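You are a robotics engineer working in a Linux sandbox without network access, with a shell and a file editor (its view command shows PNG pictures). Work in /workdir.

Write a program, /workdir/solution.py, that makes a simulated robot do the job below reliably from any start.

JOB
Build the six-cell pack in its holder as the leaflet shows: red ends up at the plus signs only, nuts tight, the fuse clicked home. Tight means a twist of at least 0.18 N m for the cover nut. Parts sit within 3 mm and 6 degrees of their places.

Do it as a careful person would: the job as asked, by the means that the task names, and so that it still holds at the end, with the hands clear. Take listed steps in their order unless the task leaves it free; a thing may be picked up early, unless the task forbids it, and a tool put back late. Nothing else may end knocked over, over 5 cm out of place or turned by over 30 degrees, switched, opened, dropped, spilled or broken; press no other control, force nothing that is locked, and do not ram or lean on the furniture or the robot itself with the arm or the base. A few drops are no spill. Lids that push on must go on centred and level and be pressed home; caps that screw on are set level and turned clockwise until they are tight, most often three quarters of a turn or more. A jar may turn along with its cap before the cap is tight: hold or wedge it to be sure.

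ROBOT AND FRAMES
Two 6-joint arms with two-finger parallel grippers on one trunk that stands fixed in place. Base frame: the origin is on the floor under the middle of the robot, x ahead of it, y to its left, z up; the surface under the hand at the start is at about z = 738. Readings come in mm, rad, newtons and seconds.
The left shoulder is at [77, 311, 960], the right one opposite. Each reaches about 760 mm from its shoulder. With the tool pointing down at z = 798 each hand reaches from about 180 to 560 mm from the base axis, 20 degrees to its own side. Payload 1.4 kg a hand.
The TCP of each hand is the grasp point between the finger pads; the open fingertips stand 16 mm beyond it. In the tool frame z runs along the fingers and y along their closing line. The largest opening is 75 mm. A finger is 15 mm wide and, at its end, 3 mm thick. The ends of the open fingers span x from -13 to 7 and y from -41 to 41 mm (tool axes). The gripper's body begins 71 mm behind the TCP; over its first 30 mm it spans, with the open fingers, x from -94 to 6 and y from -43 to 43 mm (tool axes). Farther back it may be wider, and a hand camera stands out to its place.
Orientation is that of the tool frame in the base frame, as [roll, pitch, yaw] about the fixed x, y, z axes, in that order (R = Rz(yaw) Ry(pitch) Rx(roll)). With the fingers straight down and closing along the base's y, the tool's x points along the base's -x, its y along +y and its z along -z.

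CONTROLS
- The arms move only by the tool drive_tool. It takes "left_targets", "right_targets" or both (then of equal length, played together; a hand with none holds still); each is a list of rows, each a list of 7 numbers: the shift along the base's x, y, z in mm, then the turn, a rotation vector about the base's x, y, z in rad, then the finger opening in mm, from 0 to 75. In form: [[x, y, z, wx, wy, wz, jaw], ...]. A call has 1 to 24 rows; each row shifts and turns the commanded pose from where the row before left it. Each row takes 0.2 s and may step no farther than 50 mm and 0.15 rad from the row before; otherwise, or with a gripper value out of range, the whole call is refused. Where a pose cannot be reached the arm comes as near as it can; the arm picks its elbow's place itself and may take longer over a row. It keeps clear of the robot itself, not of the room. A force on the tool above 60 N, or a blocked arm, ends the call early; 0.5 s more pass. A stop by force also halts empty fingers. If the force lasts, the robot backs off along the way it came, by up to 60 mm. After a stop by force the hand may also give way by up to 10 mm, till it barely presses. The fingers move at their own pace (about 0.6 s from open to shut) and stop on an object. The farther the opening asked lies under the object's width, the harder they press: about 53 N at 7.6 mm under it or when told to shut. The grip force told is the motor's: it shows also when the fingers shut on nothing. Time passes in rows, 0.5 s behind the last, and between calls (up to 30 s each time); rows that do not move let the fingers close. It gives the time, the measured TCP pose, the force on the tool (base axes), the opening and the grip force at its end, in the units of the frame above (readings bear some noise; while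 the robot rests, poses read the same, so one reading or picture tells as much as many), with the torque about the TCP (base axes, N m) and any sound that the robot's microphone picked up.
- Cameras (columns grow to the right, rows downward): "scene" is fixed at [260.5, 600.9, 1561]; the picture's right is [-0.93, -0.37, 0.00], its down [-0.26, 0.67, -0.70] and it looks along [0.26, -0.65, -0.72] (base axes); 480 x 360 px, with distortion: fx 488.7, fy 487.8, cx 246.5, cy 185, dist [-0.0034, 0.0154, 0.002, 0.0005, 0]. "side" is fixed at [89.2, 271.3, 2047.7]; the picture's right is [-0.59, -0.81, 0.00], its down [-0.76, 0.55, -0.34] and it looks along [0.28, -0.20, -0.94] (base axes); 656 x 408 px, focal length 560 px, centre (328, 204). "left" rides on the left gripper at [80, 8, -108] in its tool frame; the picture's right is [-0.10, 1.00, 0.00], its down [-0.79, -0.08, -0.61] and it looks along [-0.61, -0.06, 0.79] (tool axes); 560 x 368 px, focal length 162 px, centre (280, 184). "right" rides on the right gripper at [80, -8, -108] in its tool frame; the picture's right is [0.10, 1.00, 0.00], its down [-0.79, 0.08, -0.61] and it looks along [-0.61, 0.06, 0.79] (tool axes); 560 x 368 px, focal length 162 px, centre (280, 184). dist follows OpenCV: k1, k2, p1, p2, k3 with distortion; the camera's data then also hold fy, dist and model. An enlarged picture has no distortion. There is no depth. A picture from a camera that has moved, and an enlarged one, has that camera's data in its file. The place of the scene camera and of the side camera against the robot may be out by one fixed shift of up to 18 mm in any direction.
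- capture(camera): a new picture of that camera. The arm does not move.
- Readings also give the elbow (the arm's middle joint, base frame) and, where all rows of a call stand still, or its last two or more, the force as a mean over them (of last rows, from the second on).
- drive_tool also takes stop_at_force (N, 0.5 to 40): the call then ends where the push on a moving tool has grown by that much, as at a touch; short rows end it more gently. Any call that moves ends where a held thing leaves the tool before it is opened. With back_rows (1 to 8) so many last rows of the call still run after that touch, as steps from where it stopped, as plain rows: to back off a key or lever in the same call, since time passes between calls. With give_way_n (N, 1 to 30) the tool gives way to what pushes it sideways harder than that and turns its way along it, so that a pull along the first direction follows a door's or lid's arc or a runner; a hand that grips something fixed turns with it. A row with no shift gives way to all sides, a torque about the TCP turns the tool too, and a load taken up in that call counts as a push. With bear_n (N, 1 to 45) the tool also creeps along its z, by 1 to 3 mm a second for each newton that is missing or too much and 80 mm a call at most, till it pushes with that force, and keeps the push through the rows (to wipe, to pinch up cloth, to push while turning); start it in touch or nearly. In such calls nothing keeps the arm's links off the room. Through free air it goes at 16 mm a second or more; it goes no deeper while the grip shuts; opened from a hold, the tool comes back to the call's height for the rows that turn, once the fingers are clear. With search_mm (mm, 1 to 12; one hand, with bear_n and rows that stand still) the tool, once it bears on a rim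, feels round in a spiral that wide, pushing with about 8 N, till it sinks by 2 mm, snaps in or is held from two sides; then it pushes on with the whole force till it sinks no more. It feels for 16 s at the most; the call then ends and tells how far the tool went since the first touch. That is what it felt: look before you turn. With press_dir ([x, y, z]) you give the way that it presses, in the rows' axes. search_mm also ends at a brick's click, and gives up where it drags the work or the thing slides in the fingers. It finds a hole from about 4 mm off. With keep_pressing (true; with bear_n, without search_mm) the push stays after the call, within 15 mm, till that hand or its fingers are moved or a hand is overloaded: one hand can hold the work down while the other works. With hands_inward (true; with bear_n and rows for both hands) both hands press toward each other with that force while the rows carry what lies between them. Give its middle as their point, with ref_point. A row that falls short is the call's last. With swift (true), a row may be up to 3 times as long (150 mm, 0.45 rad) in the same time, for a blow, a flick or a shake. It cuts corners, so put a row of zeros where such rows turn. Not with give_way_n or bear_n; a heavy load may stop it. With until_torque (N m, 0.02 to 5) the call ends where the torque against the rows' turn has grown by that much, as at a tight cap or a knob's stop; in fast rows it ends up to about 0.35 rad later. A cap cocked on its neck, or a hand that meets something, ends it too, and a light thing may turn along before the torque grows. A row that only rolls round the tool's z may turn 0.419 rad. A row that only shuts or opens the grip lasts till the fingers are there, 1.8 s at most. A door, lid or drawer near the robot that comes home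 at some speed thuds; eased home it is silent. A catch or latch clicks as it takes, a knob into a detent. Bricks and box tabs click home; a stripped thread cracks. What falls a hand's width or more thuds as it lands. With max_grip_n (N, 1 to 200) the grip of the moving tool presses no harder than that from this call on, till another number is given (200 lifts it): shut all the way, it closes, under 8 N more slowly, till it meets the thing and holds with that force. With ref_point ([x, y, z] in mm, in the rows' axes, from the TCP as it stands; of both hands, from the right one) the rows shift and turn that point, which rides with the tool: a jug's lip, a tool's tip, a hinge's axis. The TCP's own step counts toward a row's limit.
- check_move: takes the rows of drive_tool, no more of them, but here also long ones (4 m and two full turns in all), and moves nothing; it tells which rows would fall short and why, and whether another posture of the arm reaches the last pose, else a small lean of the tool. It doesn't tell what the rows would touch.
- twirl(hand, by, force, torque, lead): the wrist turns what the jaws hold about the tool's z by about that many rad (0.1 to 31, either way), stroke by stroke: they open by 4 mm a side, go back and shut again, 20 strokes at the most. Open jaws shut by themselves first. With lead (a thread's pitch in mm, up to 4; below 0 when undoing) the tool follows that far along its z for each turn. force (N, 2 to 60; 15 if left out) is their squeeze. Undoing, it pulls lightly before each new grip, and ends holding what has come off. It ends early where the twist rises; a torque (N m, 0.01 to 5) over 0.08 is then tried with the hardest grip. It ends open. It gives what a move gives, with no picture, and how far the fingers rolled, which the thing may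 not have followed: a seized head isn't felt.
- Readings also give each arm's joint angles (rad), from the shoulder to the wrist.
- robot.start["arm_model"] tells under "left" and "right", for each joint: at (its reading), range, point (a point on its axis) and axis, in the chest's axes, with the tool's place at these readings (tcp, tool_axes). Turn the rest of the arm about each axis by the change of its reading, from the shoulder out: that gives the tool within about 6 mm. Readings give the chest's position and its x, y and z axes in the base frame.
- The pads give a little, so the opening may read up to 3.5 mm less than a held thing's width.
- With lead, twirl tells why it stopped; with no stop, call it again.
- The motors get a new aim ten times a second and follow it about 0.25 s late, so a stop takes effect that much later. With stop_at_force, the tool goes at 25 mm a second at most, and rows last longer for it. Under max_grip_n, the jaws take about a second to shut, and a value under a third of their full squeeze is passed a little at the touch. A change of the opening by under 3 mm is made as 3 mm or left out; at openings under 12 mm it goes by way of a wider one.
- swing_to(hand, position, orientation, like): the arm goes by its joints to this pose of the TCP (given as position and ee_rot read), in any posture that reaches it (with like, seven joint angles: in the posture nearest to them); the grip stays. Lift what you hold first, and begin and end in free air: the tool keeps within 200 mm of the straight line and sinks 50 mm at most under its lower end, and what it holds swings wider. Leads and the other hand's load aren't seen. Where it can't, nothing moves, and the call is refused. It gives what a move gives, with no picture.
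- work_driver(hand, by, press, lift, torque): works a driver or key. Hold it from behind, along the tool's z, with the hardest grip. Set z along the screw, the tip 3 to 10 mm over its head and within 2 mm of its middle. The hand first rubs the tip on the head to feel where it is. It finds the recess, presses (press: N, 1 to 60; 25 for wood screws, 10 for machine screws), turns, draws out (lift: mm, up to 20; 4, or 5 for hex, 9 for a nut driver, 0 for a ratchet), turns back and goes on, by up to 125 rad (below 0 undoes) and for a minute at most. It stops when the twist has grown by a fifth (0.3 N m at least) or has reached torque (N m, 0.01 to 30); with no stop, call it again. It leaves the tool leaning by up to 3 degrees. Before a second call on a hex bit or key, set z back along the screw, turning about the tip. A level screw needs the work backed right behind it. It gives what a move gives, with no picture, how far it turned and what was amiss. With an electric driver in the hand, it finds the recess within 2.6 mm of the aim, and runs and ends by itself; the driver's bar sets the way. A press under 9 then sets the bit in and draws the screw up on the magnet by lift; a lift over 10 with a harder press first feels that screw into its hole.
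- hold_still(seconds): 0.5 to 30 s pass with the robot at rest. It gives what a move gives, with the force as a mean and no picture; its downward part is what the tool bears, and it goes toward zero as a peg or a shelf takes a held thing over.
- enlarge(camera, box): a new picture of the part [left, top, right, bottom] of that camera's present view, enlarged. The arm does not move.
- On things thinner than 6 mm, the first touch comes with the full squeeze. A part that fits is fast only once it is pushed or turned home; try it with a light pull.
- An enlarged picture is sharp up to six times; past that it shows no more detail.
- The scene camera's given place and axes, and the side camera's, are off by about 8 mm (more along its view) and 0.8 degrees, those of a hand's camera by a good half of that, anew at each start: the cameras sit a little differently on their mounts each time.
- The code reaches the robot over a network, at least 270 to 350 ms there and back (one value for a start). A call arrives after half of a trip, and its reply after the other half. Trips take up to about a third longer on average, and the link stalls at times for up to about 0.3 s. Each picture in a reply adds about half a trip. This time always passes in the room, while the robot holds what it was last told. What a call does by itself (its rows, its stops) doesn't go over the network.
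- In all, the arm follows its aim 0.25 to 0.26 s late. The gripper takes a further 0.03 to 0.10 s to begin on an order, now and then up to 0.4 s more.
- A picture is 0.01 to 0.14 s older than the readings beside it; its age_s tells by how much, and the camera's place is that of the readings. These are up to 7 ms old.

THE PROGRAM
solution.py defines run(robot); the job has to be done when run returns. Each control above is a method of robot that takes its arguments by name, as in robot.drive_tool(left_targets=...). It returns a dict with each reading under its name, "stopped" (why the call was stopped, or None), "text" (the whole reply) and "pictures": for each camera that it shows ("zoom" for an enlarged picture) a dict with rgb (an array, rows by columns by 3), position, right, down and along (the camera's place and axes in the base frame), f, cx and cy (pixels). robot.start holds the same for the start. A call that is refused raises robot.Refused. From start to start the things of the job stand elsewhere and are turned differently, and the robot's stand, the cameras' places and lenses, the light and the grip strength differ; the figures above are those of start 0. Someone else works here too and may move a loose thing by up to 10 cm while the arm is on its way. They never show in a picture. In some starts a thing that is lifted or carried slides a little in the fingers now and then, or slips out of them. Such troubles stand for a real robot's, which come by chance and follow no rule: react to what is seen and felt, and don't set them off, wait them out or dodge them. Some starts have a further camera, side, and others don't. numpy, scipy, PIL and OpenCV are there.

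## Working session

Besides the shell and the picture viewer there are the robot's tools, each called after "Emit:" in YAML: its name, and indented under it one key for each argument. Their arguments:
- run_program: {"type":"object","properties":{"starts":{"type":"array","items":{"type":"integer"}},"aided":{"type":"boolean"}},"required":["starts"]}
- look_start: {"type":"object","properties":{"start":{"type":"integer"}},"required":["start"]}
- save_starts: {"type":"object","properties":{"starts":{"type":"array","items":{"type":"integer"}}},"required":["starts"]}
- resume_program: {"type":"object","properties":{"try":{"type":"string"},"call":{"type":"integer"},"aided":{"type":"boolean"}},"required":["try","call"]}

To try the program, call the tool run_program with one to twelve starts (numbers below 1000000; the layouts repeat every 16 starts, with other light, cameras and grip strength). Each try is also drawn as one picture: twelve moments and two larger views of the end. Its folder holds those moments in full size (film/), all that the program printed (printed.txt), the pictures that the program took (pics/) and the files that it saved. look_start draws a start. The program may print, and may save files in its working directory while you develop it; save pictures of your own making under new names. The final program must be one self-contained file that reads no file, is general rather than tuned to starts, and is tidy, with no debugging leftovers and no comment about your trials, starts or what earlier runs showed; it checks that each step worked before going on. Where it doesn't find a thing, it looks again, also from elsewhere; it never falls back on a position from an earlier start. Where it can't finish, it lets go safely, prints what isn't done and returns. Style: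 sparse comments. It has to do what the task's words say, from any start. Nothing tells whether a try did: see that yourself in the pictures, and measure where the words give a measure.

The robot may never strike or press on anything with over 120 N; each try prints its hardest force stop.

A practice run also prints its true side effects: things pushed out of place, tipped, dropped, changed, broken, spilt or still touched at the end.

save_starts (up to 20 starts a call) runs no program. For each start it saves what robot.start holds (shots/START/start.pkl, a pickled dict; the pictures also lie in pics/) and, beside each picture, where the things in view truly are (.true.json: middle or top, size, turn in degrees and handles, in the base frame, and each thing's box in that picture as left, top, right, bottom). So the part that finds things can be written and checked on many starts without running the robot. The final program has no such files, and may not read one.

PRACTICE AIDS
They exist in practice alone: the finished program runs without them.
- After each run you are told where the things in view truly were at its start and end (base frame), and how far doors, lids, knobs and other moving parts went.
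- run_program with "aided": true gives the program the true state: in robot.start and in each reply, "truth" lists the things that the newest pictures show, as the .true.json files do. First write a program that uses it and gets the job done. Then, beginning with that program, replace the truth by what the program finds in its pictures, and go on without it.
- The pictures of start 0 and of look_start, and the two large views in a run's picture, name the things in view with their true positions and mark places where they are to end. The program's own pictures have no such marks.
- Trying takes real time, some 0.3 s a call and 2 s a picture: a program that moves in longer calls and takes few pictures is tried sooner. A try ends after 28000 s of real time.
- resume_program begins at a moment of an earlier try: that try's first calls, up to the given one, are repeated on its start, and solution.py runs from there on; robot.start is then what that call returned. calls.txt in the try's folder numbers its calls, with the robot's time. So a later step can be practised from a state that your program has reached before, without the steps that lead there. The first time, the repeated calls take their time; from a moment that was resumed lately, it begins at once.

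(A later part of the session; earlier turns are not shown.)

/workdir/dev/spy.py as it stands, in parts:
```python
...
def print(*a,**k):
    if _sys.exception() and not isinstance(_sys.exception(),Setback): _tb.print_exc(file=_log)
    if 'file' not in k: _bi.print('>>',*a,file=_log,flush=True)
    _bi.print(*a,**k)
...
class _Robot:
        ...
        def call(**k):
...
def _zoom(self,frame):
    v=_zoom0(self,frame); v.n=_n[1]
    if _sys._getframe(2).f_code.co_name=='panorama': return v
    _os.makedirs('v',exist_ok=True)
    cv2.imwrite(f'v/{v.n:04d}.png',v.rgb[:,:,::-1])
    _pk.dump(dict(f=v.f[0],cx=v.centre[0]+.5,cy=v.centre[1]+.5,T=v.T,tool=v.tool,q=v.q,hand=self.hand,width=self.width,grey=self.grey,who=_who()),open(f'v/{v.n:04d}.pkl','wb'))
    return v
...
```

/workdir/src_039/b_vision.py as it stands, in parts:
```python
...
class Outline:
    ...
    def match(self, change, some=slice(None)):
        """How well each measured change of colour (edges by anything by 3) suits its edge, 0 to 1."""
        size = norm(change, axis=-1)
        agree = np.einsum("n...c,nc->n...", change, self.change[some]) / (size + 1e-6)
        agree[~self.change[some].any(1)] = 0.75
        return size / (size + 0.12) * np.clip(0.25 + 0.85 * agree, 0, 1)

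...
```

```bash
cd /workdir && cat src/f_scene.py src/g_bench.py
```

```text
# ------------------------------------------------------------ finding things

AREA = np.array([(190, -520), (735, 520)])
STOCK = {CELL_RACK: 1, CONTACT_BOARD: 1, PLUS: 3, MINUS: 3, PACK_COVER: 1, FUSE_RACK: 1, PLUG_FUSE: 1, COVER_NUT: 2}
CUES = {"warm": (4.5, 0, -4.5), "red": (2.2, -1.5, -0.7), "cool": (-5, 5, 0), "blue": (-11, 0, 11),
        "dark": (-1.6, -1.6, -1.6), "light": (1.1, 1.1, 1.1)}
LEANS = rad([(0, 0, 0), (22, 0, 0), (-22, 0, 0), (0, 22, 0), (0, -22, 0)])
ARM_DOUBT = spread(7, 0.7)
OTHER_WAY_UP = {PLUS: MINUS, MINUS: PLUS}


def on_table(T, shift, height, lean, turn, fallen):
    """Covariance of the pose of a thing that rests on something."""
    return spread((shift, shift, height + 6 * fallen), (lean + 8 * fallen, lean + 8 * fallen, turn), T, flat(T[:3, 3]))


def clash(thing, other):
    """Whether two things would take up the same room. The blocks have holes for things to stand in."""
    if {thing.kind, other.kind} & {CELL_RACK, FUSE_RACK}:
        return other.kind.hull.distance(apply(inv(other.T), [thing.middle]), 1) < 0
    return thing.kind.hull.gap(thing.T, other.kind.hull, other.T) < -8 or norm(thing.middle - other.middle) < 10


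class Scene:
    """What lies where. The pack's parts are in built, the holder and the case first; all else is loose."""

    def __init__(self):
        self.built, self.loose, self.table = [], [], 738.0

    def rest(self, *things):
        return [t for t in self.built + self.loose if t not in things]

    def scenery(self, view, middle, *things, skew=np.eye(4)):
        """The other bodies that may hide a place, or lie behind it."""
        near = [t for t in self.rest(*things) if norm(t.middle - middle) < 120 + t.kind.hull.radius]
        return [(fingers(view.arm.width), view.tool, 1.5), *((t.kind.shape, skew @ t.T, 0.0) for t in near)]

    def patches(self, view, cue, fallen):
        """(pixel, radius in mm, height of what it lies on) for each unexplained patch of this colour."""
        mask = (view.shades @ np.float32(CUES[cue]) > 1).astype(np.uint8)
        for shape, T in [(fingers(view.arm.width), view.tool), *((t.kind.shape, t.T) for t in self.rest())]:
            for solid in shape:
                corners = apply(T, solid.corners)
                unlike = fallen and (tone(solid.paint) - tone(PAINT["table"])) @ CUES[cue] < 0.8
                if apply(inv(view.T), corners)[:, 2].min() > 10 and not unlike:
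                    outline = cv2.convexHull(np.int32(view.project(corners).round()))
                    cv2.polylines(cv2.fillConvexPoly(mask, outline, 0), [outline], True, 0, 7)
        _, _, stats, middles = cv2.connectedComponentsWithStats(cv2.morphologyEx(mask, cv2.MORPH_OPEN, np.ones((3, 3))))
        found, eye = [], view.T[:3, 3]
        for uv, area in zip(middles[1:], stats[1:, 4]):
            place, ray = view.on_level(uv, self.table + 15), view.rays([uv])
            if (place[:2] > AREA[0] - 40).all() and (place[:2] < AREA[1] + 40).all():
                behind = [eye[2] + ray[0, 2] * cast(t.kind.shape, t.T, eye, ray)[0][0] for t in self.rest() if fallen]
                radius = np.sqrt(area / np.pi) * apply(inv(view.T), place)[2] / view.f[0]
                found += [(uv, radius, ground) for ground in {self.table, max([self.table, *behind])}]
        return sorted(found, key=lambda patch: -patch[1])

    def tell_apart(self, views, thing):
        """Turns a thing end for end where the colours say so. True if it did."""
        if thing.kind in OTHER_WAY_UP:
            twin = Thing(OTHER_WAY_UP[thing.kind], thing.T)
        elif len(thing.kind.turns) == 1:
            twin = Thing(thing.kind, thing.T @ flat((0, 0, 0), np.pi))
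        else:
            return False
        own, other = (sum(agreement(view, t.kind.shape, t.T, self.scenery(view, t.middle, thing)) for view in views)
                      for t in (thing, twin))
        if other > own:
            thing.kind, thing.T = twin.kind, twin.T
        return other > own

    def proof(self, views, thing):
        """How well the views bear a thing out, 0 to 1. Its pose is taken from the one that shows it best."""
        kind, seen = thing.kind, []
        for view in views:
            others = self.scenery(view, thing.middle, thing)
            fit = locate(view, kind.shape, [thing.T], on_table(thing.T, 6, 2, 0.5, 1, thing.fallen), 10, others, 2)
            seen.append((fit.count * (0.3 + 0.7 * agreement(view, kind.shape, fit.T, others)), fit))
        count, best = max(seen, key=FIRST)
        thing.T = best.T
        outside = (thing.middle[:2] != np.clip(thing.middle[:2], *AREA)).any()
        if count < 20 or outside or any(clash(thing, t) for t in self.rest(thing)):
            return 0.0
        return sum(map(FIRST, seen)) / sum(fit.expected for _, fit in seen)

    def trials(self, views, view, kind, fallen, uv, radius, ground):
        """(how sure, thing) for each face on which a thing that shows as this patch may rest."""
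        size = kind.hull.radius
        leans = LEANS if fallen and not kind.small else LEANS[:1]
        for face in kind.faces[:None if fallen else 2] if 0.12 * size < radius < 1.4 * size else ():
            middle = apply(face, kind.hull.middle)
            at = view.on_level(uv, ground + middle[2])
            period = 360 / len(kind.turns) if abs(face[2, 2]) > 0.9 else 360
            guesses = [flat(at, yaw) @ pose(R=rot(lean)) @ pose(-middle) @ face
                       for yaw in rad(np.arange(0, period, 10 if size > 50 else 15)) for lean in leans]
            height, lean = {PACK: (20, 4), PLUG_FUSE: (4, 15)}.get(kind, (2, 0.5))
            cov, others = on_table(face, size, height, lean, 8 if period > 15 else 0.1, fallen), self.scenery(view, at)
            fit = locate(view, kind.shape, guesses, cov, 3 + 0.6 * size, others, 2 + len(guesses) // 8)
            if fit.score > 0.35:
                thing = Thing(kind, refine([view], kind.shape, fit.T, cov, others, (5, 2.5)).T, fallen)
                self.tell_apart(views, thing)
                sure, sunk = self.proof(views, thing), max(0, self.table - 4 - thing.corners[:, 2].min())
                yield sure - (face is not kind.faces[0]) * 1.8 / size - 0.02 * sunk * fallen, thing

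    def search(self, views, kind, level, fallen=False):
        """Gives the things of this kind that the views show and that are not yet known."""
        for cue, view in itertools.product(kind.cues[1:] if fallen else kind.cues[:1], views):
            tried = []
            while fresh := [p for p in self.patches(view, cue, fallen) if all(norm(p[0] - uv) > 2 for uv in tried)]:
                for uv, group in itertools.groupby(fresh, lambda patch: tuple(patch[0])):
                    tried.append(uv)
                    trials = (trial for patch in group for trial in self.trials(views, view, kind, fallen, *patch))
                    sure, thing = max(trials, key=FIRST, default=(0, None))
                    if sure > level:
                        yield thing
                        break

    def lacking(self, kind):
        kinds = {kind, OTHER_WAY_UP.get(kind, kind)}
        return max(0, sum(map(STOCK.get, kinds)) - sum(t.kind in kinds for t in self.rest()))

    def search_rack(self, views, rack):
        for T in sorted((rack.T @ pose((36 * i - 90, 0, 6)) for i in range(6)), key=lambda T: T[0, 3]):
            if self.lacking(PLUS) and all(norm(t.T[:3, 3] - T[:3, 3]) > 15 for t in self.rest(rack)):
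                cells = [Thing(kind, T) for kind in (PLUS, MINUS)]
                sure, cell = max(((self.proof(views, cell), cell) for cell in cells), key=FIRST)
                if sure > 0.5 and norm(cell.T[:3, 3] - T[:3, 3]) < 12:
                    self.loose.append(cell)

    def take_stock(self, views, level, fallen=False):
        for kind in STOCK:
            for thing in itertools.islice(self.search(views, kind, level, fallen), self.lacking(kind)):
                self.loose.append(thing)
            for rack in [t for t in self.loose if t.kind is kind is CELL_RACK]:
                self.search_rack(views, rack)
        for cell in self.loose:
            if cell.kind in OTHER_WAY_UP and not cell.upright and sum(t.kind is cell.kind for t in self.rest()) > 3:
                cell.kind, cell.T = OTHER_WAY_UP[cell.kind], cell.T @ pose(EZ * CELL_H, rot(EY * np.pi))

    def anchor(self, view, skew, cov, afresh, extra=(), doubted=None):
        """Where the view shows the pack, as a shift from where it is known to be, and the covariance at the case.

        The case has play in the holder, and the cover on the case, so their places are brought up to date.
        """
        def find(thing, play, slack):
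            unsure = carried(cov, thing.T, case.T) + play
            others = [*self.scenery(view, thing.middle, thing, skew=skew), *extra]
            return locate(view, thing.kind.shape, [skew @ thing.T], unsure, slack, others, 1 + slack // 5), unsure

        holder, case = self.built[:2]
        bodies = [holder, case, *(t for t in self.built if t.kind is PACK_COVER and t is not doubted)]
        if afresh:
            fit, thing = max(((find(t, 0, 18)[0], t) for t in bodies),
                             key=lambda found: found[0].count * found[0].score)
            skew = fit.T @ inv(thing.T)
        for thing in bodies:
            play = spread((0.6, 0.6, 0.05), (0.05, 0.05, 0.5)) * {holder: 0, case: 1}.get(thing, 0.3)
            fit, unsure = find(thing, play, 3)
            if fit.good:
                moved = thing.T @ twist(play @ np.linalg.solve(unsure, untwist(inv(skew @ thing.T) @ fit.T)))
                move = flat((*moved[:2, 3], thing.T[2, 3]), heading(moved[:3, 0])) @ inv(thing.T)
                for above in self.built[1:] if thing is case else [thing]:
                    above.T = move @ above.T
                skew, cov = fit.T @ inv(thing.T), carried(fit.cov(unsure), case.T, thing.T)
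        return skew, cov


# ------------------------------------------------------ looking and handling

PARK = {hand: tool((250, 400 * s, 950), rad(10 * s), 0) for hand, s in SIDE.items()}
LOOKOUTS = [{hand: tool((x, y * s, z), rad(yaw * s), rad(tilt)) for hand, s in SIDE.items()}
            for x, y, z, yaw, tilt in ((300, 230, 1060, -10, 20), (400, 380, 1020, -35, 30), (420, 140, 1020, 0, 30))]
CLOSE_LOOKS = (150, 170, 0, 20), (30, 150, 35, 40), (20, 140, 80, 35), (130, 150, -50, 5), (30, 150, -35, 40)
SPARE = 11.0

# swivel: how far askew the fingers come down, to turn the thing as they shut.
# then: the other hand's plan to take it over.
Plan = collections.namedtuple("Plan", "ease arm width grasp goal swivel start then", defaults=(0, None, None))


def around(points, margin):
    return np.vstack([points + margin * d for d in (*np.eye(3), *-np.eye(3))])


class Bench(Scene):
    """The moves that are the same for every part."""

    def __init__(self, robot):
        super().__init__()
        self.robot, self.arms = robot, [Arm(robot, hand) for hand in SIDE]
        self.tried = []

    def other(self, arm):
        return self.arms[arm is self.arms[0]]

    def cross(self, arm, T):
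        """Up, across and down again."""
        load = np.vstack([HAND, *([apply(arm.hold, arm.held.kind.hull.points)] if arm.held else [])])

        def raised(P):
            lifts = np.linspace(max(0, self.table + 150 - apply(P, load)[:, 2].min()), 0, 8)
            return next((L for h in lifts if leeway(arm.hand, L := shifted(P, EZ * h)) > 0.03), P)

        A, B = raised(arm.goal), raised(T)
        path = glide(arm.goal, A, 25) + [raised(P) for P in sweep(arm.hand, A, B, 36)] + glide(B, T, 25)
        arm.play(path, [NO_LOAD] * len(path))

    def park(self, arm):
        if norm(arm.goal - PARK[arm.hand]) > 40:
            self.cross(arm, PARK[arm.hand])

    def travel(self, arm, T):
        if not self.other(arm).held:
            self.park(self.other(arm))
        self.cross(arm, T)

    def overlook(self, lookout):
        for arm in sorted(self.arms, key=lambda a: a.goal[1, 3] * SIDE[a.hand]):
            self.cross(arm, lookout[arm.hand])
            arm.grip(75)
        return [arm.panorama() for arm in self.arms]

    def survey(self, views=None):
        """Finds all loose things, from further lookouts while any is lacking, and then with less and less to go by."""
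        seen = [views or self.overlook(LOOKOUTS[0])]
        self.loose = [thing for thing in self.loose if self.proof(seen[0], thing) > 0.6]
        self.take_stock(seen[0], 0.62)
        for lookout in LOOKOUTS[1:]:
            if any(map(self.lacking, STOCK)):
                seen.insert(0, self.overlook(lookout))
                self.take_stock(seen[0], 0.62)
        for (level, fallen), views in itertools.product(((0.54, False), (0.62, True), (0.5, True)), seen):
            self.take_stock(views, level, fallen)

    def get_bearings(self):
        """Finds the holder, learns the arms' errors on it, and finds the parts."""
        self.built, self.loose, calibration = [], [], Calibration(self.arms)
        for lookout in LOOKOUTS:
            views = self.overlook(lookout)
            for view in views:
                if pack := next(self.search([view], PACK, 0.6), None):
                    others = self.scenery(view, pack.middle)
                    calibration.add(view, refine([view], PACK.shape, pack.T, spread(10, 3), others))
            if calibration.holder is not None:
                break
        else:
            raise Setback("the holder is nowhere to be seen")
        for arm in self.arms:
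            self.calibrate(arm, calibration)
        self.built = [Thing(PACK_HOLDER, calibration.holder), Thing(CELL_CASE, calibration.holder)]
        self.table = calibration.holder[2, 3] - PLATE
        self.survey([view.arm.view(view.picture) for view in views])

    def calibrate(self, arm, calibration):
        arm.grip(30)
        view = arm.look(apply(arm.T, [(0, -25, 25), (0, 25, 25), (10, 0, -25), (-30, 0, -10)]))
        fit = locate(view, fingers(arm.width), [view.tool], spread(5, 0.6, view.tool, view.T), 14)
        if not fit.good:
            raise Setback(f"the {arm.hand} camera does not show the fingers")
        calibration.add(view, fit, on_hand=True)
        arm.jaw, side, sightings = 75.0, SIDE[arm.hand], 0
        for back, up, yaw, tilt in CLOSE_LOOKS:
            middle = calibration.holder[:3, 3]
            ahead = unit((middle - (60, 300 * side, 0)) * (1, 1, 0))
            poses = (tool(middle - (back + more) * ahead + up * EZ,
                          heading(ahead) + rad(yaw * side) * (1 - more / 300), rad(tilt))
                     for more in range(0, 200, 20))
            if (T := next((P for P in poses if leeway(arm.hand, P) > 0.15), None)) is not None:
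                self.travel(arm, T)
                view, fit = arm.look(apply(calibration.holder, corners_of(PACK.shape)), 12), Fit(calibration.holder)
                for slack in 25, 8:
                    cov = spread(8, 3, fit.T, view.tool) + spread(5, 1)
                    fit = locate(view, PACK.shape, [fit.T], cov, slack, self.scenery(view, middle))
                if fit.score > 0.65:
                    calibration.add(view, fit)
                    sightings += 1
        if sightings < 2:
            raise Setback(f"the {arm.hand} camera does not show the holder")

    def ease(self, thing, arm, width, T):
        """A grasp counts for less each time that one like it has been tried."""
        tries = sum(a is arm and norm((P - T) * (60, 60, 60, 1)) < 25 for a, P in self.tried)
        return comfort(arm.hand, T, width + 7, self.rest(thing), self.table) * 0.7**tries

    def endings(self, thing, goals, swivels=(0,)):
        """Every grasp that can hold the thing at one of the goals. Square ones at its middle count most."""
        plans = []
        for arm, (width, G), swivel in itertools.product(self.arms, grasps(thing), swivels):
            if (wide := breadth(width, swivel)) < 67:
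                ease, T = max(((self.ease(thing, arm, wide, swivelled(T @ G, swivel)), T) for T in goals), key=FIRST)
                merit = np.exp(-4 * abs(swivel) - abs(apply(G, PINCH)[0]) / 120)
                plans.append(Plan(ease * merit, arm, width, G, T, swivel))
        return [p for p in plans if p.ease > 0]

    def deliveries(self, thing, goals):
        """The same and, as the board has room for two hands, the grasps that hold it out for the other to take."""
        way, relays = WAYS[thing.kind], []
        endings = [plan for plan in self.endings(thing, goals)
                   if leeway(plan.arm.hand, shifted(plan.goal @ plan.grasp, EZ * (way.clear - way.stop))) > 0.08]
        for T in (flat((400, 0, self.table + 130), s * np.pi / 2) for s in BOTH if thing.kind is CONTACT_BOARD):
            def margin(plan):
                return (apply(T @ plan.grasp, HAND)[:, 1] * SIDE[plan.arm.hand]).min()

            takers = [(margin(plan), plan) for plan in sorted(endings, key=FIRST, reverse=True)]
            for first in self.endings(thing, [T]):
                need = 15 - margin(first)
                if then := next((plan for room, plan in takers if plan.arm is not first.arm and room > need), None):
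                    relays.append(first._replace(ease=0.6 * min(first.ease, then.ease), then=then))
        return endings + relays

    def join(self, thing, endings):
        """The best of these grasps for the thing where it lies, or None."""
        best = None
        for plan in sorted(endings, key=FIRST, reverse=True):
            if best and plan.ease + 0.2 * (plan.ease + 1.5) < best.ease:
                break
            for T in thing.alike:
                here = self.ease(thing, plan.arm, plan.width, T @ plan.grasp)
                ease = min(here, plan.ease) + 0.2 * (here + plan.ease)
                if here > 0 and (best is None or ease > best.ease):
                    best = plan._replace(ease=ease, start=T)
        return best

    def free_places(self, kind, face):
        yaws = range(0, 360, 30 * len(Thing(kind, face).alike))
        for x, y, yaw in itertools.product(range(290, 500, 50), range(-300, 301, 60), yaws):
            T = flat((x, y, self.table), rad(yaw)) @ face
            if all(kind.hull.gap(T, t.kind.hull, t.T, 31) > 30 for t in self.rest()):
                yield T

    def stopover(self, thing, goals):
        """A plan that sets the thing down where it can be taken up again for one of the goals, or None."""
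        kind, best = thing.kind, None
        takings = self.endings(thing, thing.alike, (0,) if len(thing.alike) > 1 else rad((0, -12, 12, -24, 24)))
        if len(kind.turns) == 2 and not thing.upright:
            takings += [p._replace(grasp=kind.turns[1] @ p.grasp, goal=p.goal @ kind.turns[1]) for p in takings]
        lying = max(kind.faces, key=lambda face: face[2, :3] @ thing.T[2, :3])
        for face in (kind.faces[0], lying)[lying is kind.faces[0]:]:
            trial = Thing(kind, face)
            endings = self.deliveries(trial, goals)
            onward = [self.join(Thing(kind, T), endings) for T in self.free_places(kind, face)]
            for second in sorted(filter(None, onward), key=FIRST, reverse=True)[:120]:
                if best and second.ease < best.ease + 0.02:
                    break
                trial.T = second.start
                first = self.join(trial, takings)
                if first and (best is None or first.ease > best.ease):
                    best = first._replace(ease=min(first.ease, second.ease))
            if best and best.ease > 0.7:
                break
        best = best or self.righting(thing, takings, lying)
        return best and best._replace(start=best.goal, goal=best.start)

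    def righting(self, thing, takings, lying):
        """The grasp and the handy place with which an overturned thing comes part of the way up, or at least nearer."""
        for face in [*itertools.takewhile(lambda face: face is not lying, thing.kind.faces), lying]:
            plans = [self.join(Thing(thing.kind, T), takings) for T in self.free_places(thing.kind, face)
                     if norm(T[:2, 3] - (390, 0)) < 135]
            if any(plans):
                return max(filter(None, plans), key=FIRST)._replace(ease=0.01)
        return None

    def sight(self, arm, thing, slack):
        """Looks closely at a loose thing."""
        kind, view = thing.kind, arm.look(around(thing.corners, slack))
        cov = on_table(thing.T, slack, 2.5, 4 if kind is PLUG_FUSE else 0.5,
                       0.1 if len(thing.alike) > 1 else 0.5 * slack, thing.fallen)
        others, ray = self.scenery(view, thing.middle, thing), unit(thing.middle - view.T[:3, 3])
        yaws, depths = (0,) if len(thing.alike) > 1 else rad((0, -4, 4)), (0,) if kind.small else (0, -6, 6)
        fit, T = locate(view, kind.shape, [thing.T], cov, slack, others), thing.T
        for _ in range(1 if kind.small else 2):
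            guesses = [shifted(turned(T, EZ * yaw, thing.middle), ray * depth) for yaw in yaws for depth in depths]
            fit = max(fit, locate(view, kind.shape, guesses, cov, 4, others, 4), key=lambda f: f.score)
            T = fit.T
        if not fit.good:
            self.loose.remove(thing)
            self.loose += itertools.islice(self.search([view], kind, 0.55), 1)
            raise Setback(f"the {kind.name} is not as it was seen")
        thing.T = fit.T
        if self.tell_apart([view], thing):
            raise Setback(f"the {kind.name} is the other way round")

    def sight_held(self, arm, slack=9):
        """Brings the held thing's pose in the fingers up to date."""
        thing = arm.held
        arm.check_grip()
        view = arm.look(around(apply(arm.T @ arm.hold, corners_of(thing.kind.shape)), slack))
        pinch, T = view.tool @ pose(PINCH), view.tool @ arm.hold
        others = self.scenery(view, pinch[:3, 3], thing)
        guesses = [turned(T, axis * rad(a), pinch[:3, 3])
                   for axis in (pinch[:3, 1], EZ)[:2 - thing.kind.round] for a in range(-24, 25, 8)]
        fit = locate(view, thing.kind.shape, [T], spread(2, 2, T, pinch), 4, others, 2)
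        slid = locate(view, thing.kind.shape, guesses, spread((slack, 4, slack), (3, 5, 3), T, pinch), slack, others, 4)
        if slid.score > fit.score + 0.08 and slid.count > fit.count:
            fit = slid
        if not fit.good:
            raise Setback(f"the {thing.kind.name} is not in the fingers as it was taken")
        arm.hold = inv(view.tool) @ fit.T

    def pick(self, thing, plan):
        arm, wide = plan.arm, breadth(plan.width, plan.swivel)
        G = inv(plan.start) @ swivelled(plan.start @ plan.grasp, plan.swivel)
        room, _ = clearance(plan.start @ G, wide + 7, self.rest(thing), self.table)
        thing.T, arm.jaw = plan.start, min(75.0, wide + min(20, room + 4))
        across = (thing.T @ G)[:3, 1]
        depth = thing.corners[:, 2].max() - apply(thing.T @ G, TIP_CORNERS)[:, 2].min()
        over = (EZ - across * across[2]) * (depth + 12)
        self.travel(arm, shifted(thing.T @ G, over + 30 * EZ))
        self.tried.append((arm, thing.T @ G))
        self.sight(arm, thing, 16)
        arm.move(shifted(thing.T @ G, over), 10)
        arm.trim()
        self.sight(arm, thing, 4)
        arm.move(thing.T @ G, 8)
        arm.trim(1.2)
        if thing.kind is PLUG_FUSE:
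            arm.shift(-3 * EZ)
        arm.held, arm.hold = thing, inv(swivelled(arm.T, -plan.swivel)) @ thing.T
        arm.grip(0)
        if not 0.55 * plan.width < arm.width < wide + 2:
            arm.let_go(SPARE)
            raise Setback(f"the fingers missed the {thing.kind.name}")
        if self.other(arm).held:
            self.other(arm).let_go(SPARE)
            self.park(self.other(arm))
        arm.shift(40 * EZ, 10)
        self.sight_held(arm)

    def set_down(self, arm, T):
        self.travel(arm, shifted(T @ inv(arm.hold), 50 * EZ))
        with contextlib.suppress(Setback):
            self.sight_held(arm)
        P = T @ inv(arm.hold)
        arm.move(shifted(P, EZ * max(8, self.table + 12 - apply(P, WRIST.points)[:, 2].min())), 8)
        arm.trim()
        arm.shift(-10 * EZ, 4)
        arm.check_grip()
        arm.held.T, arm.held.fallen = T, False
        arm.let_go(SPARE)

    def fetch(self, kind, goals):
        """Picks up a part so that it can go to one of the goals, after setting it down elsewhere if need be."""
        for again in True, True, True, False:
            things = [t for t in self.loose if t.kind is kind]
            if not things:
                raise Setback(f"no {kind.name} is to be seen")
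            ways = [(plan.ease, t, plan) for t in things if (plan := self.join(t, self.deliveries(t, goals)))]
            ease, thing, plan = max(ways, key=FIRST, default=(0, things[0], None))
            detour = again and ease < 1 and self.stopover(thing, goals)
            if detour and detour.ease > 1.5 * ease:
                self.pick(thing, detour)
                self.set_down(detour.arm, detour.goal)
            elif plan:
                self.pick(thing, plan)
                if plan.then:
                    self.travel(plan.arm, plan.goal @ inv(plan.arm.hold))
                    self.pick(thing, plan.then._replace(start=plan.arm.T @ plan.arm.hold))
                return plan.then or plan
            else:
                break
        raise Setback(f"no hand can take the {kind.name} as it lies")

    def withdraw(self):
        """Puts down what the hands hold and parks them."""
        for arm in sorted(self.arms, key=lambda a: a.jaw, reverse=True):
            with contextlib.suppress(Stopped):
                if arm.held:
                    arm.shift(EZ, rows=5)
            if arm.held and arm.width > 5:
                thing, grasp = arm.held, inv(arm.hold)
                places = ((self.ease(thing, arm, arm.width, T @ grasp) / 3**rank, T)
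                          for rank, face in enumerate(thing.kind.faces) for T in self.free_places(thing.kind, face))
                self.set_down(arm, max(places, key=FIRST)[1])
            elif arm.jaw == 0:
                arm.let_go(SPARE)
            self.park(arm)
```

View /workdir/runs/039_start105/film.png

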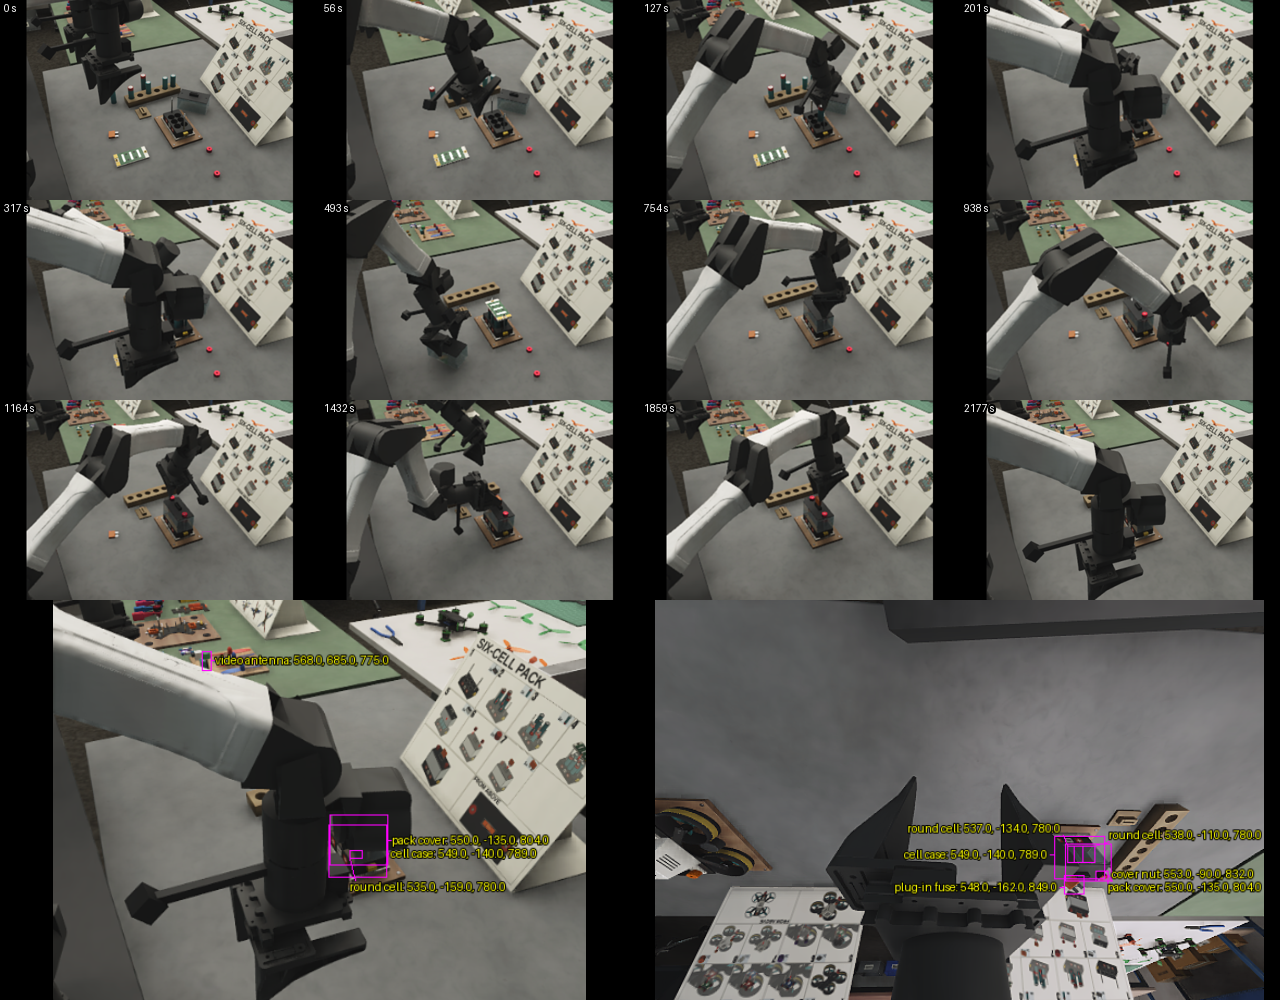

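```bash
cd /workdir && cat dev/many.py; cat dev/see.py; ls runs/039_start105/pics | wc -l; ls runs/039_start105/pics | sort -n | tail -5; sed -n 735,1000p runs/039_start105/calls.txt | awk '{printf "%s:%s ", $1, substr($4,1,1)}'
```

```text
"""many.py cols scale RUN.START:n ... : pictures of several runs with fits"""
from see import *
cols,k=int(sys.argv[1]),float(sys.argv[2]); ims=[]
for a in sys.argv[3:]:
    r,n=a.split(':'); v=get(r,int(n.rstrip('p'))); im=cv2.resize(v.rgb[:,:,::-1],None,fx=k,fy=k,interpolation=cv2.INTER_CUBIC)
    for x in ([] if n.endswith('p') else v.fits[-1:]): im=overlay(v,[(x['shape'],x['T'])],k,x['others'],im)
    im=np.ascontiguousarray(im[::-1,::-1]); cv2.putText(im,a,(4,16),0,0.55,(0,255,255),1); ims.append(im)
while len(ims)%cols: ims.append(0*ims[0])
cv2.imwrite('/workdir/out/a.png',np.vstack([np.hstack(ims[i:i+cols]) for i in range(0,len(ims),cols)]))
"""see.py RUN cols scale n1 n2 ... : tiles the pictures of a run with their fits"""
from lib import *
def run_dir(r): return sorted(glob.glob(f'/workdir/runs/{r.replace(".","_start")}*'))[0]
def get(r,n):
    d=load(f'{run_dir(r)}/v/{n:04d}.pkl'); d['rgb']=cv2.imread(f'{run_dir(r)}/v/{n:04d}.png')[:,:,::-1].copy()
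    v=View(d,d['T']); v.arm=type('A',(),dict(width=d['width'],grey=d.get('grey',tone(np.median(d['rgb'],axis=(0,1)))))); v.tool=d['tool']; v.d=d; v.fits=[]
    f=f'{run_dir(r)}/v/{n:04d}.fits'
    if os.path.exists(f):
        with open(f,'rb') as o:
            while True:
                try: v.fits.append(pickle.load(o))
                except EOFError: break
    def shp(s): return globals()[s] if s in globals() else fingers(d['width']) if s=='shape4' else HOLDER+CASE
    for x in v.fits: x['shape']=shp(x['shape']); x['others']=[(shp(s),T,g) for s,T,g in x['others']]
    return v
if __name__=='__main__':
    os.path.exists('/workdir/out/a.png') and os.remove('/workdir/out/a.png')
    r,cols,k=sys.argv[1],int(sys.argv[2]),float(sys.argv[3]); ims=[]
    for n in sys.argv[4:]:
        plain=n.endswith('p'); v=get(r,int(n.rstrip('p'))); im=cv2.resize(v.rgb[:,:,::-1],None,fx=k,fy=k,interpolation=cv2.INTER_CUBIC)
        for x in ([] if plain else v.fits): im=overlay(v,[(x['shape'],x['T'])],k,x['others'],im)
        im=np.ascontiguousarray(im[::-1,::-1]); cv2.putText(im,n,(4,16),0,0.55,(0,255,255),1); ims.append(im)
    while len(ims)%cols: ims.append(0*ims[0])
    cv2.imwrite('/workdir/out/a.png',np.vstack([np.hstack(ims[i:i+cols]) for i in range(0,len(ims),cols)]))
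980
1361_zoom.png
1362_zoom.json
1362_zoom.png
1363_zoom.json
1363_zoom.png
735:d 736:e 737:e 738:e 739:e 740:e 741:d 742:e 743:e 744:d 745:e 746:e 747:d 748:e 749:e 750:d 751:e 752:e 753:d 754:e 755:e 756:d 757:e 758:e 759:d 760:e 761:e 762:d 763:e 764:e 765:d 766:d 767:d 768:d 769:d 770:d 771:d 772:d 773:d 774:e 775:e 776:d 777:d 778:d 779:d 780:d 781:d 782:d 783:d 784:d 785:d 786:d 787:e 788:e 789:d 790:d 791:d 792:d 793:d 794:d 795:d 796:d 797:d 798:d 799:e 800:e 801:d 802:e 803:e 804:e 805:e 806:e 807:d 808:e 809:e 810:e 811:e 812:e 813:d 814:d 815:d 816:d 817:d 818:d 819:d 820:d 821:d 822:e 823:e 824:d 825:e 826:e 827:e 828:e 829:e 830:d 831:d 832:d 833:d 834:d 835:d 836:d 837:d 838:d 839:e 840:e 841:d 842:e 843:e 844:e 845:e 846:e 847:d 848:d 849:d 850:d 851:d 852:d 853:d 854:d 855:d 856:e 857:e 858:d 859:d 860:d 861:e 862:e 863:d 864:d 865:d 866:e 867:e 868:e 869:d 870:d 871:d 872:d 873:d 874:d 875:d 876:d 877:d 878:d 879:d 880:d 881:d 882:d 883:d 884:d 885:d 886:d 887:d 888:d 889:d 890:d 891:d 892:d 893:d 894:d 895:d 896:d 897:d 898:e 899:e 900:d 901:e 902:e 903:e 904:d 905:d 906:d 907:d 908:d 909:d 910:d 911:d 912:d 913:d 914:d 915:d 916:d 917:d 918:d 919:d 920:d 921:d 922:d 923:d 924:d 925:d 926:d 927:d 928:d 929:d 930:d 931:d 932:d 933:e 934:e 935:d 936:d 937:e 938:e 939:d 940:d 941:d 942:e 943:e 944:e 945:e 946:e 947:e 948:e 949:e 950:e 951:e 952:e 953:e 954:d 955:d 956:e 957:e 958:d 959:e 960:e 961:e 962:d 963:d 964:d 965:d 966:d 967:d 968:d 969:d 970:d 971:d 972:d 973:d 974:d 975:d 976:d 977:d 978:d 979:d 980:d 981:d 982:d 983:d 984:d 985:d 986:d 987:d 988:d 989:d 990:d 991:e 992:e 993:d 994:e 995:e 996:e 997:d 998:d 999:d 1000:d # NOTES (keep up to date)
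```

```bash
cd /workdir && cat > dev/fin.py <<'E'
"""fin.py RUN.START cols scale call... : pictures of a final-build run by call number (enlarge calls)"""
import sys,glob,re,cv2,numpy as np,json
def table(r):
    d=sorted(glob.glob(f'/workdir/runs/{r.replace(".","_start")}'))[0]
    calls=[int(l.split()[0]) for l in open(d+'/calls.txt') if re.match(r'\d',l) and 'enlarge' in l]
    pics=sorted(glob.glob(d+'/pics/*_zoom.png'),key=lambda p:int(p.split('/')[-1].split('_')[0]))
    return calls,pics
if __name__=='__main__':
    calls,pics=table(sys.argv[1]); print(len(calls),len(pics))
    m=dict(zip(calls[::-1],pics[::-1])); cols,k=int(sys.argv[2]),float(sys.argv[3]); ims=[]
    for a in sys.argv[4:]:
        im=cv2.resize(cv2.imread(m[int(a)]),None,fx=k,fy=k,interpolation=cv2.INTER_CUBIC if k>1 else cv2.INTER_AREA)
        im=np.ascontiguousarray(im[::-1,::-1]); cv2.putText(im,a,(4,16),0,0.55,(0,255,255),1); ims.append(im)
    while len(ims)%cols: ims.append(0*ims[0])
    cv2.imwrite('/workdir/out/a.png',np.vstack([np.hstack(ims[i:i+cols]) for i in range(0,len(ims),cols)]))
E
python dev/fin.py 039.105 3 1 764 774 775 788 800 823 840 857 862 899 903 934; sed -n 1000,1300p runs/039_start105/calls.txt | awk '{printf "%s:%s ", $1, substr($4,1,1)}'
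```

```text
486 486
1000:d 1001:d 1002:d 1003:d 1004:d 1005:d 1006:d 1007:d 1008:d 1009:d 1010:d 1011:d 1012:d 1013:d 1014:d 1015:d 1016:d 1017:d 1018:d 1019:d 1020:d 1021:d 1022:d 1023:d 1024:d 1025:d 1026:e 1027:e 1028:d 1029:d 1030:e 1031:e 1032:d 1033:d 1034:d 1035:e 1036:e 1037:e 1038:e 1039:e 1040:e 1041:e 1042:e 1043:e 1044:e 1045:e 1046:e 1047:d 1048:d 1049:e 1050:e 1051:d 1052:e 1053:e 1054:e 1055:d 1056:d 1057:d 1058:d 1059:d 1060:d 1061:d 1062:d 1063:d 1064:d 1065:d 1066:d 1067:d 1068:d 1069:d 1070:d 1071:d 1072:d 1073:d 1074:d 1075:d 1076:d 1077:d 1078:d 1079:d 1080:d 1081:d 1082:d 1083:d 1084:e 1085:e 1086:d 1087:e 1088:e 1089:e 1090:d 1091:d 1092:d 1093:d 1094:d 1095:d 1096:d 1097:d 1098:d 1099:d 1100:d 1101:d 1102:d 1103:d 1104:d 1105:d 1106:d 1107:d 1108:d 1109:d 1110:d 1111:d 1112:d 1113:d 1114:d 1115:d 1116:d 1117:d 1118:d 1119:e 1120:e 1121:d 1122:d 1123:e 1124:e 1125:d 1126:d 1127:d 1128:e 1129:e 1130:e 1131:e 1132:e 1133:e 1134:e 1135:e 1136:e 1137:e 1138:e 1139:e 1140:d 1141:d 1142:e 1143:e 1144:d 1145:e 1146:e 1147:e 1148:d 1149:d 1150:d 1151:d 1152:d 1153:d 1154:d 1155:d 1156:d 1157:d 1158:d 1159:d 1160:d 1161:d 1162:d 1163:d 1164:d 1165:d 1166:d 1167:d 1168:d 1169:d 1170:d 1171:d 1172:d 1173:d 1174:d 1175:d 1176:d 1177:e 1178:e 1179:d 1180:e 1181:e 1182:e 1183:d 1184:d 1185:d 1186:d 1187:d 1188:d 1189:d 1190:d 1191:d 1192:d 1193:d 1194:d 1195:d 1196:d 1197:d 1198:e 1199:e 1200:d 1201:d 1202:e 1203:e 1204:d 1205:d 1206:d 1207:e 1208:e 1209:e 1210:e 1211:e 1212:e 1213:e 1214:e 1215:e 1216:e 1217:e 1218:e 1219:d 1220:d 1221:e 1222:e 1223:e 1224:e 1225:e 1226:e 1227:e 1228:e 1229:e 1230:e 1231:e 1232:e 1233:d 1234:d 1235:e 1236:e 1237:e 1238:e 1239:e 1240:e 1241:e 1242:e 1243:e 1244:e 1245:e 1246:e 1247:d 1248:d 1249:d 1250:d 1251:e 1252:e 1253:e 1254:e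 1255:e 1256:e 1257:e 1258:e 1259:e 1260:e 1261:e 1262:e 1263:d 1264:d 1265:d 1266:d 1267:e 1268:e 1269:e 1270:e 1271:e 1272:e 1273:e 1274:e 1275:e 1276:e 1277:e 1278:e 1279:d 1280:d 1281:d 1282:d 1283:e 1284:e 1285:e 1286:e 1287:e 1288:e 1289:e 1290:e 1291:e 1292:e 1293:e 1294:e 1295:d 1296:d 
```

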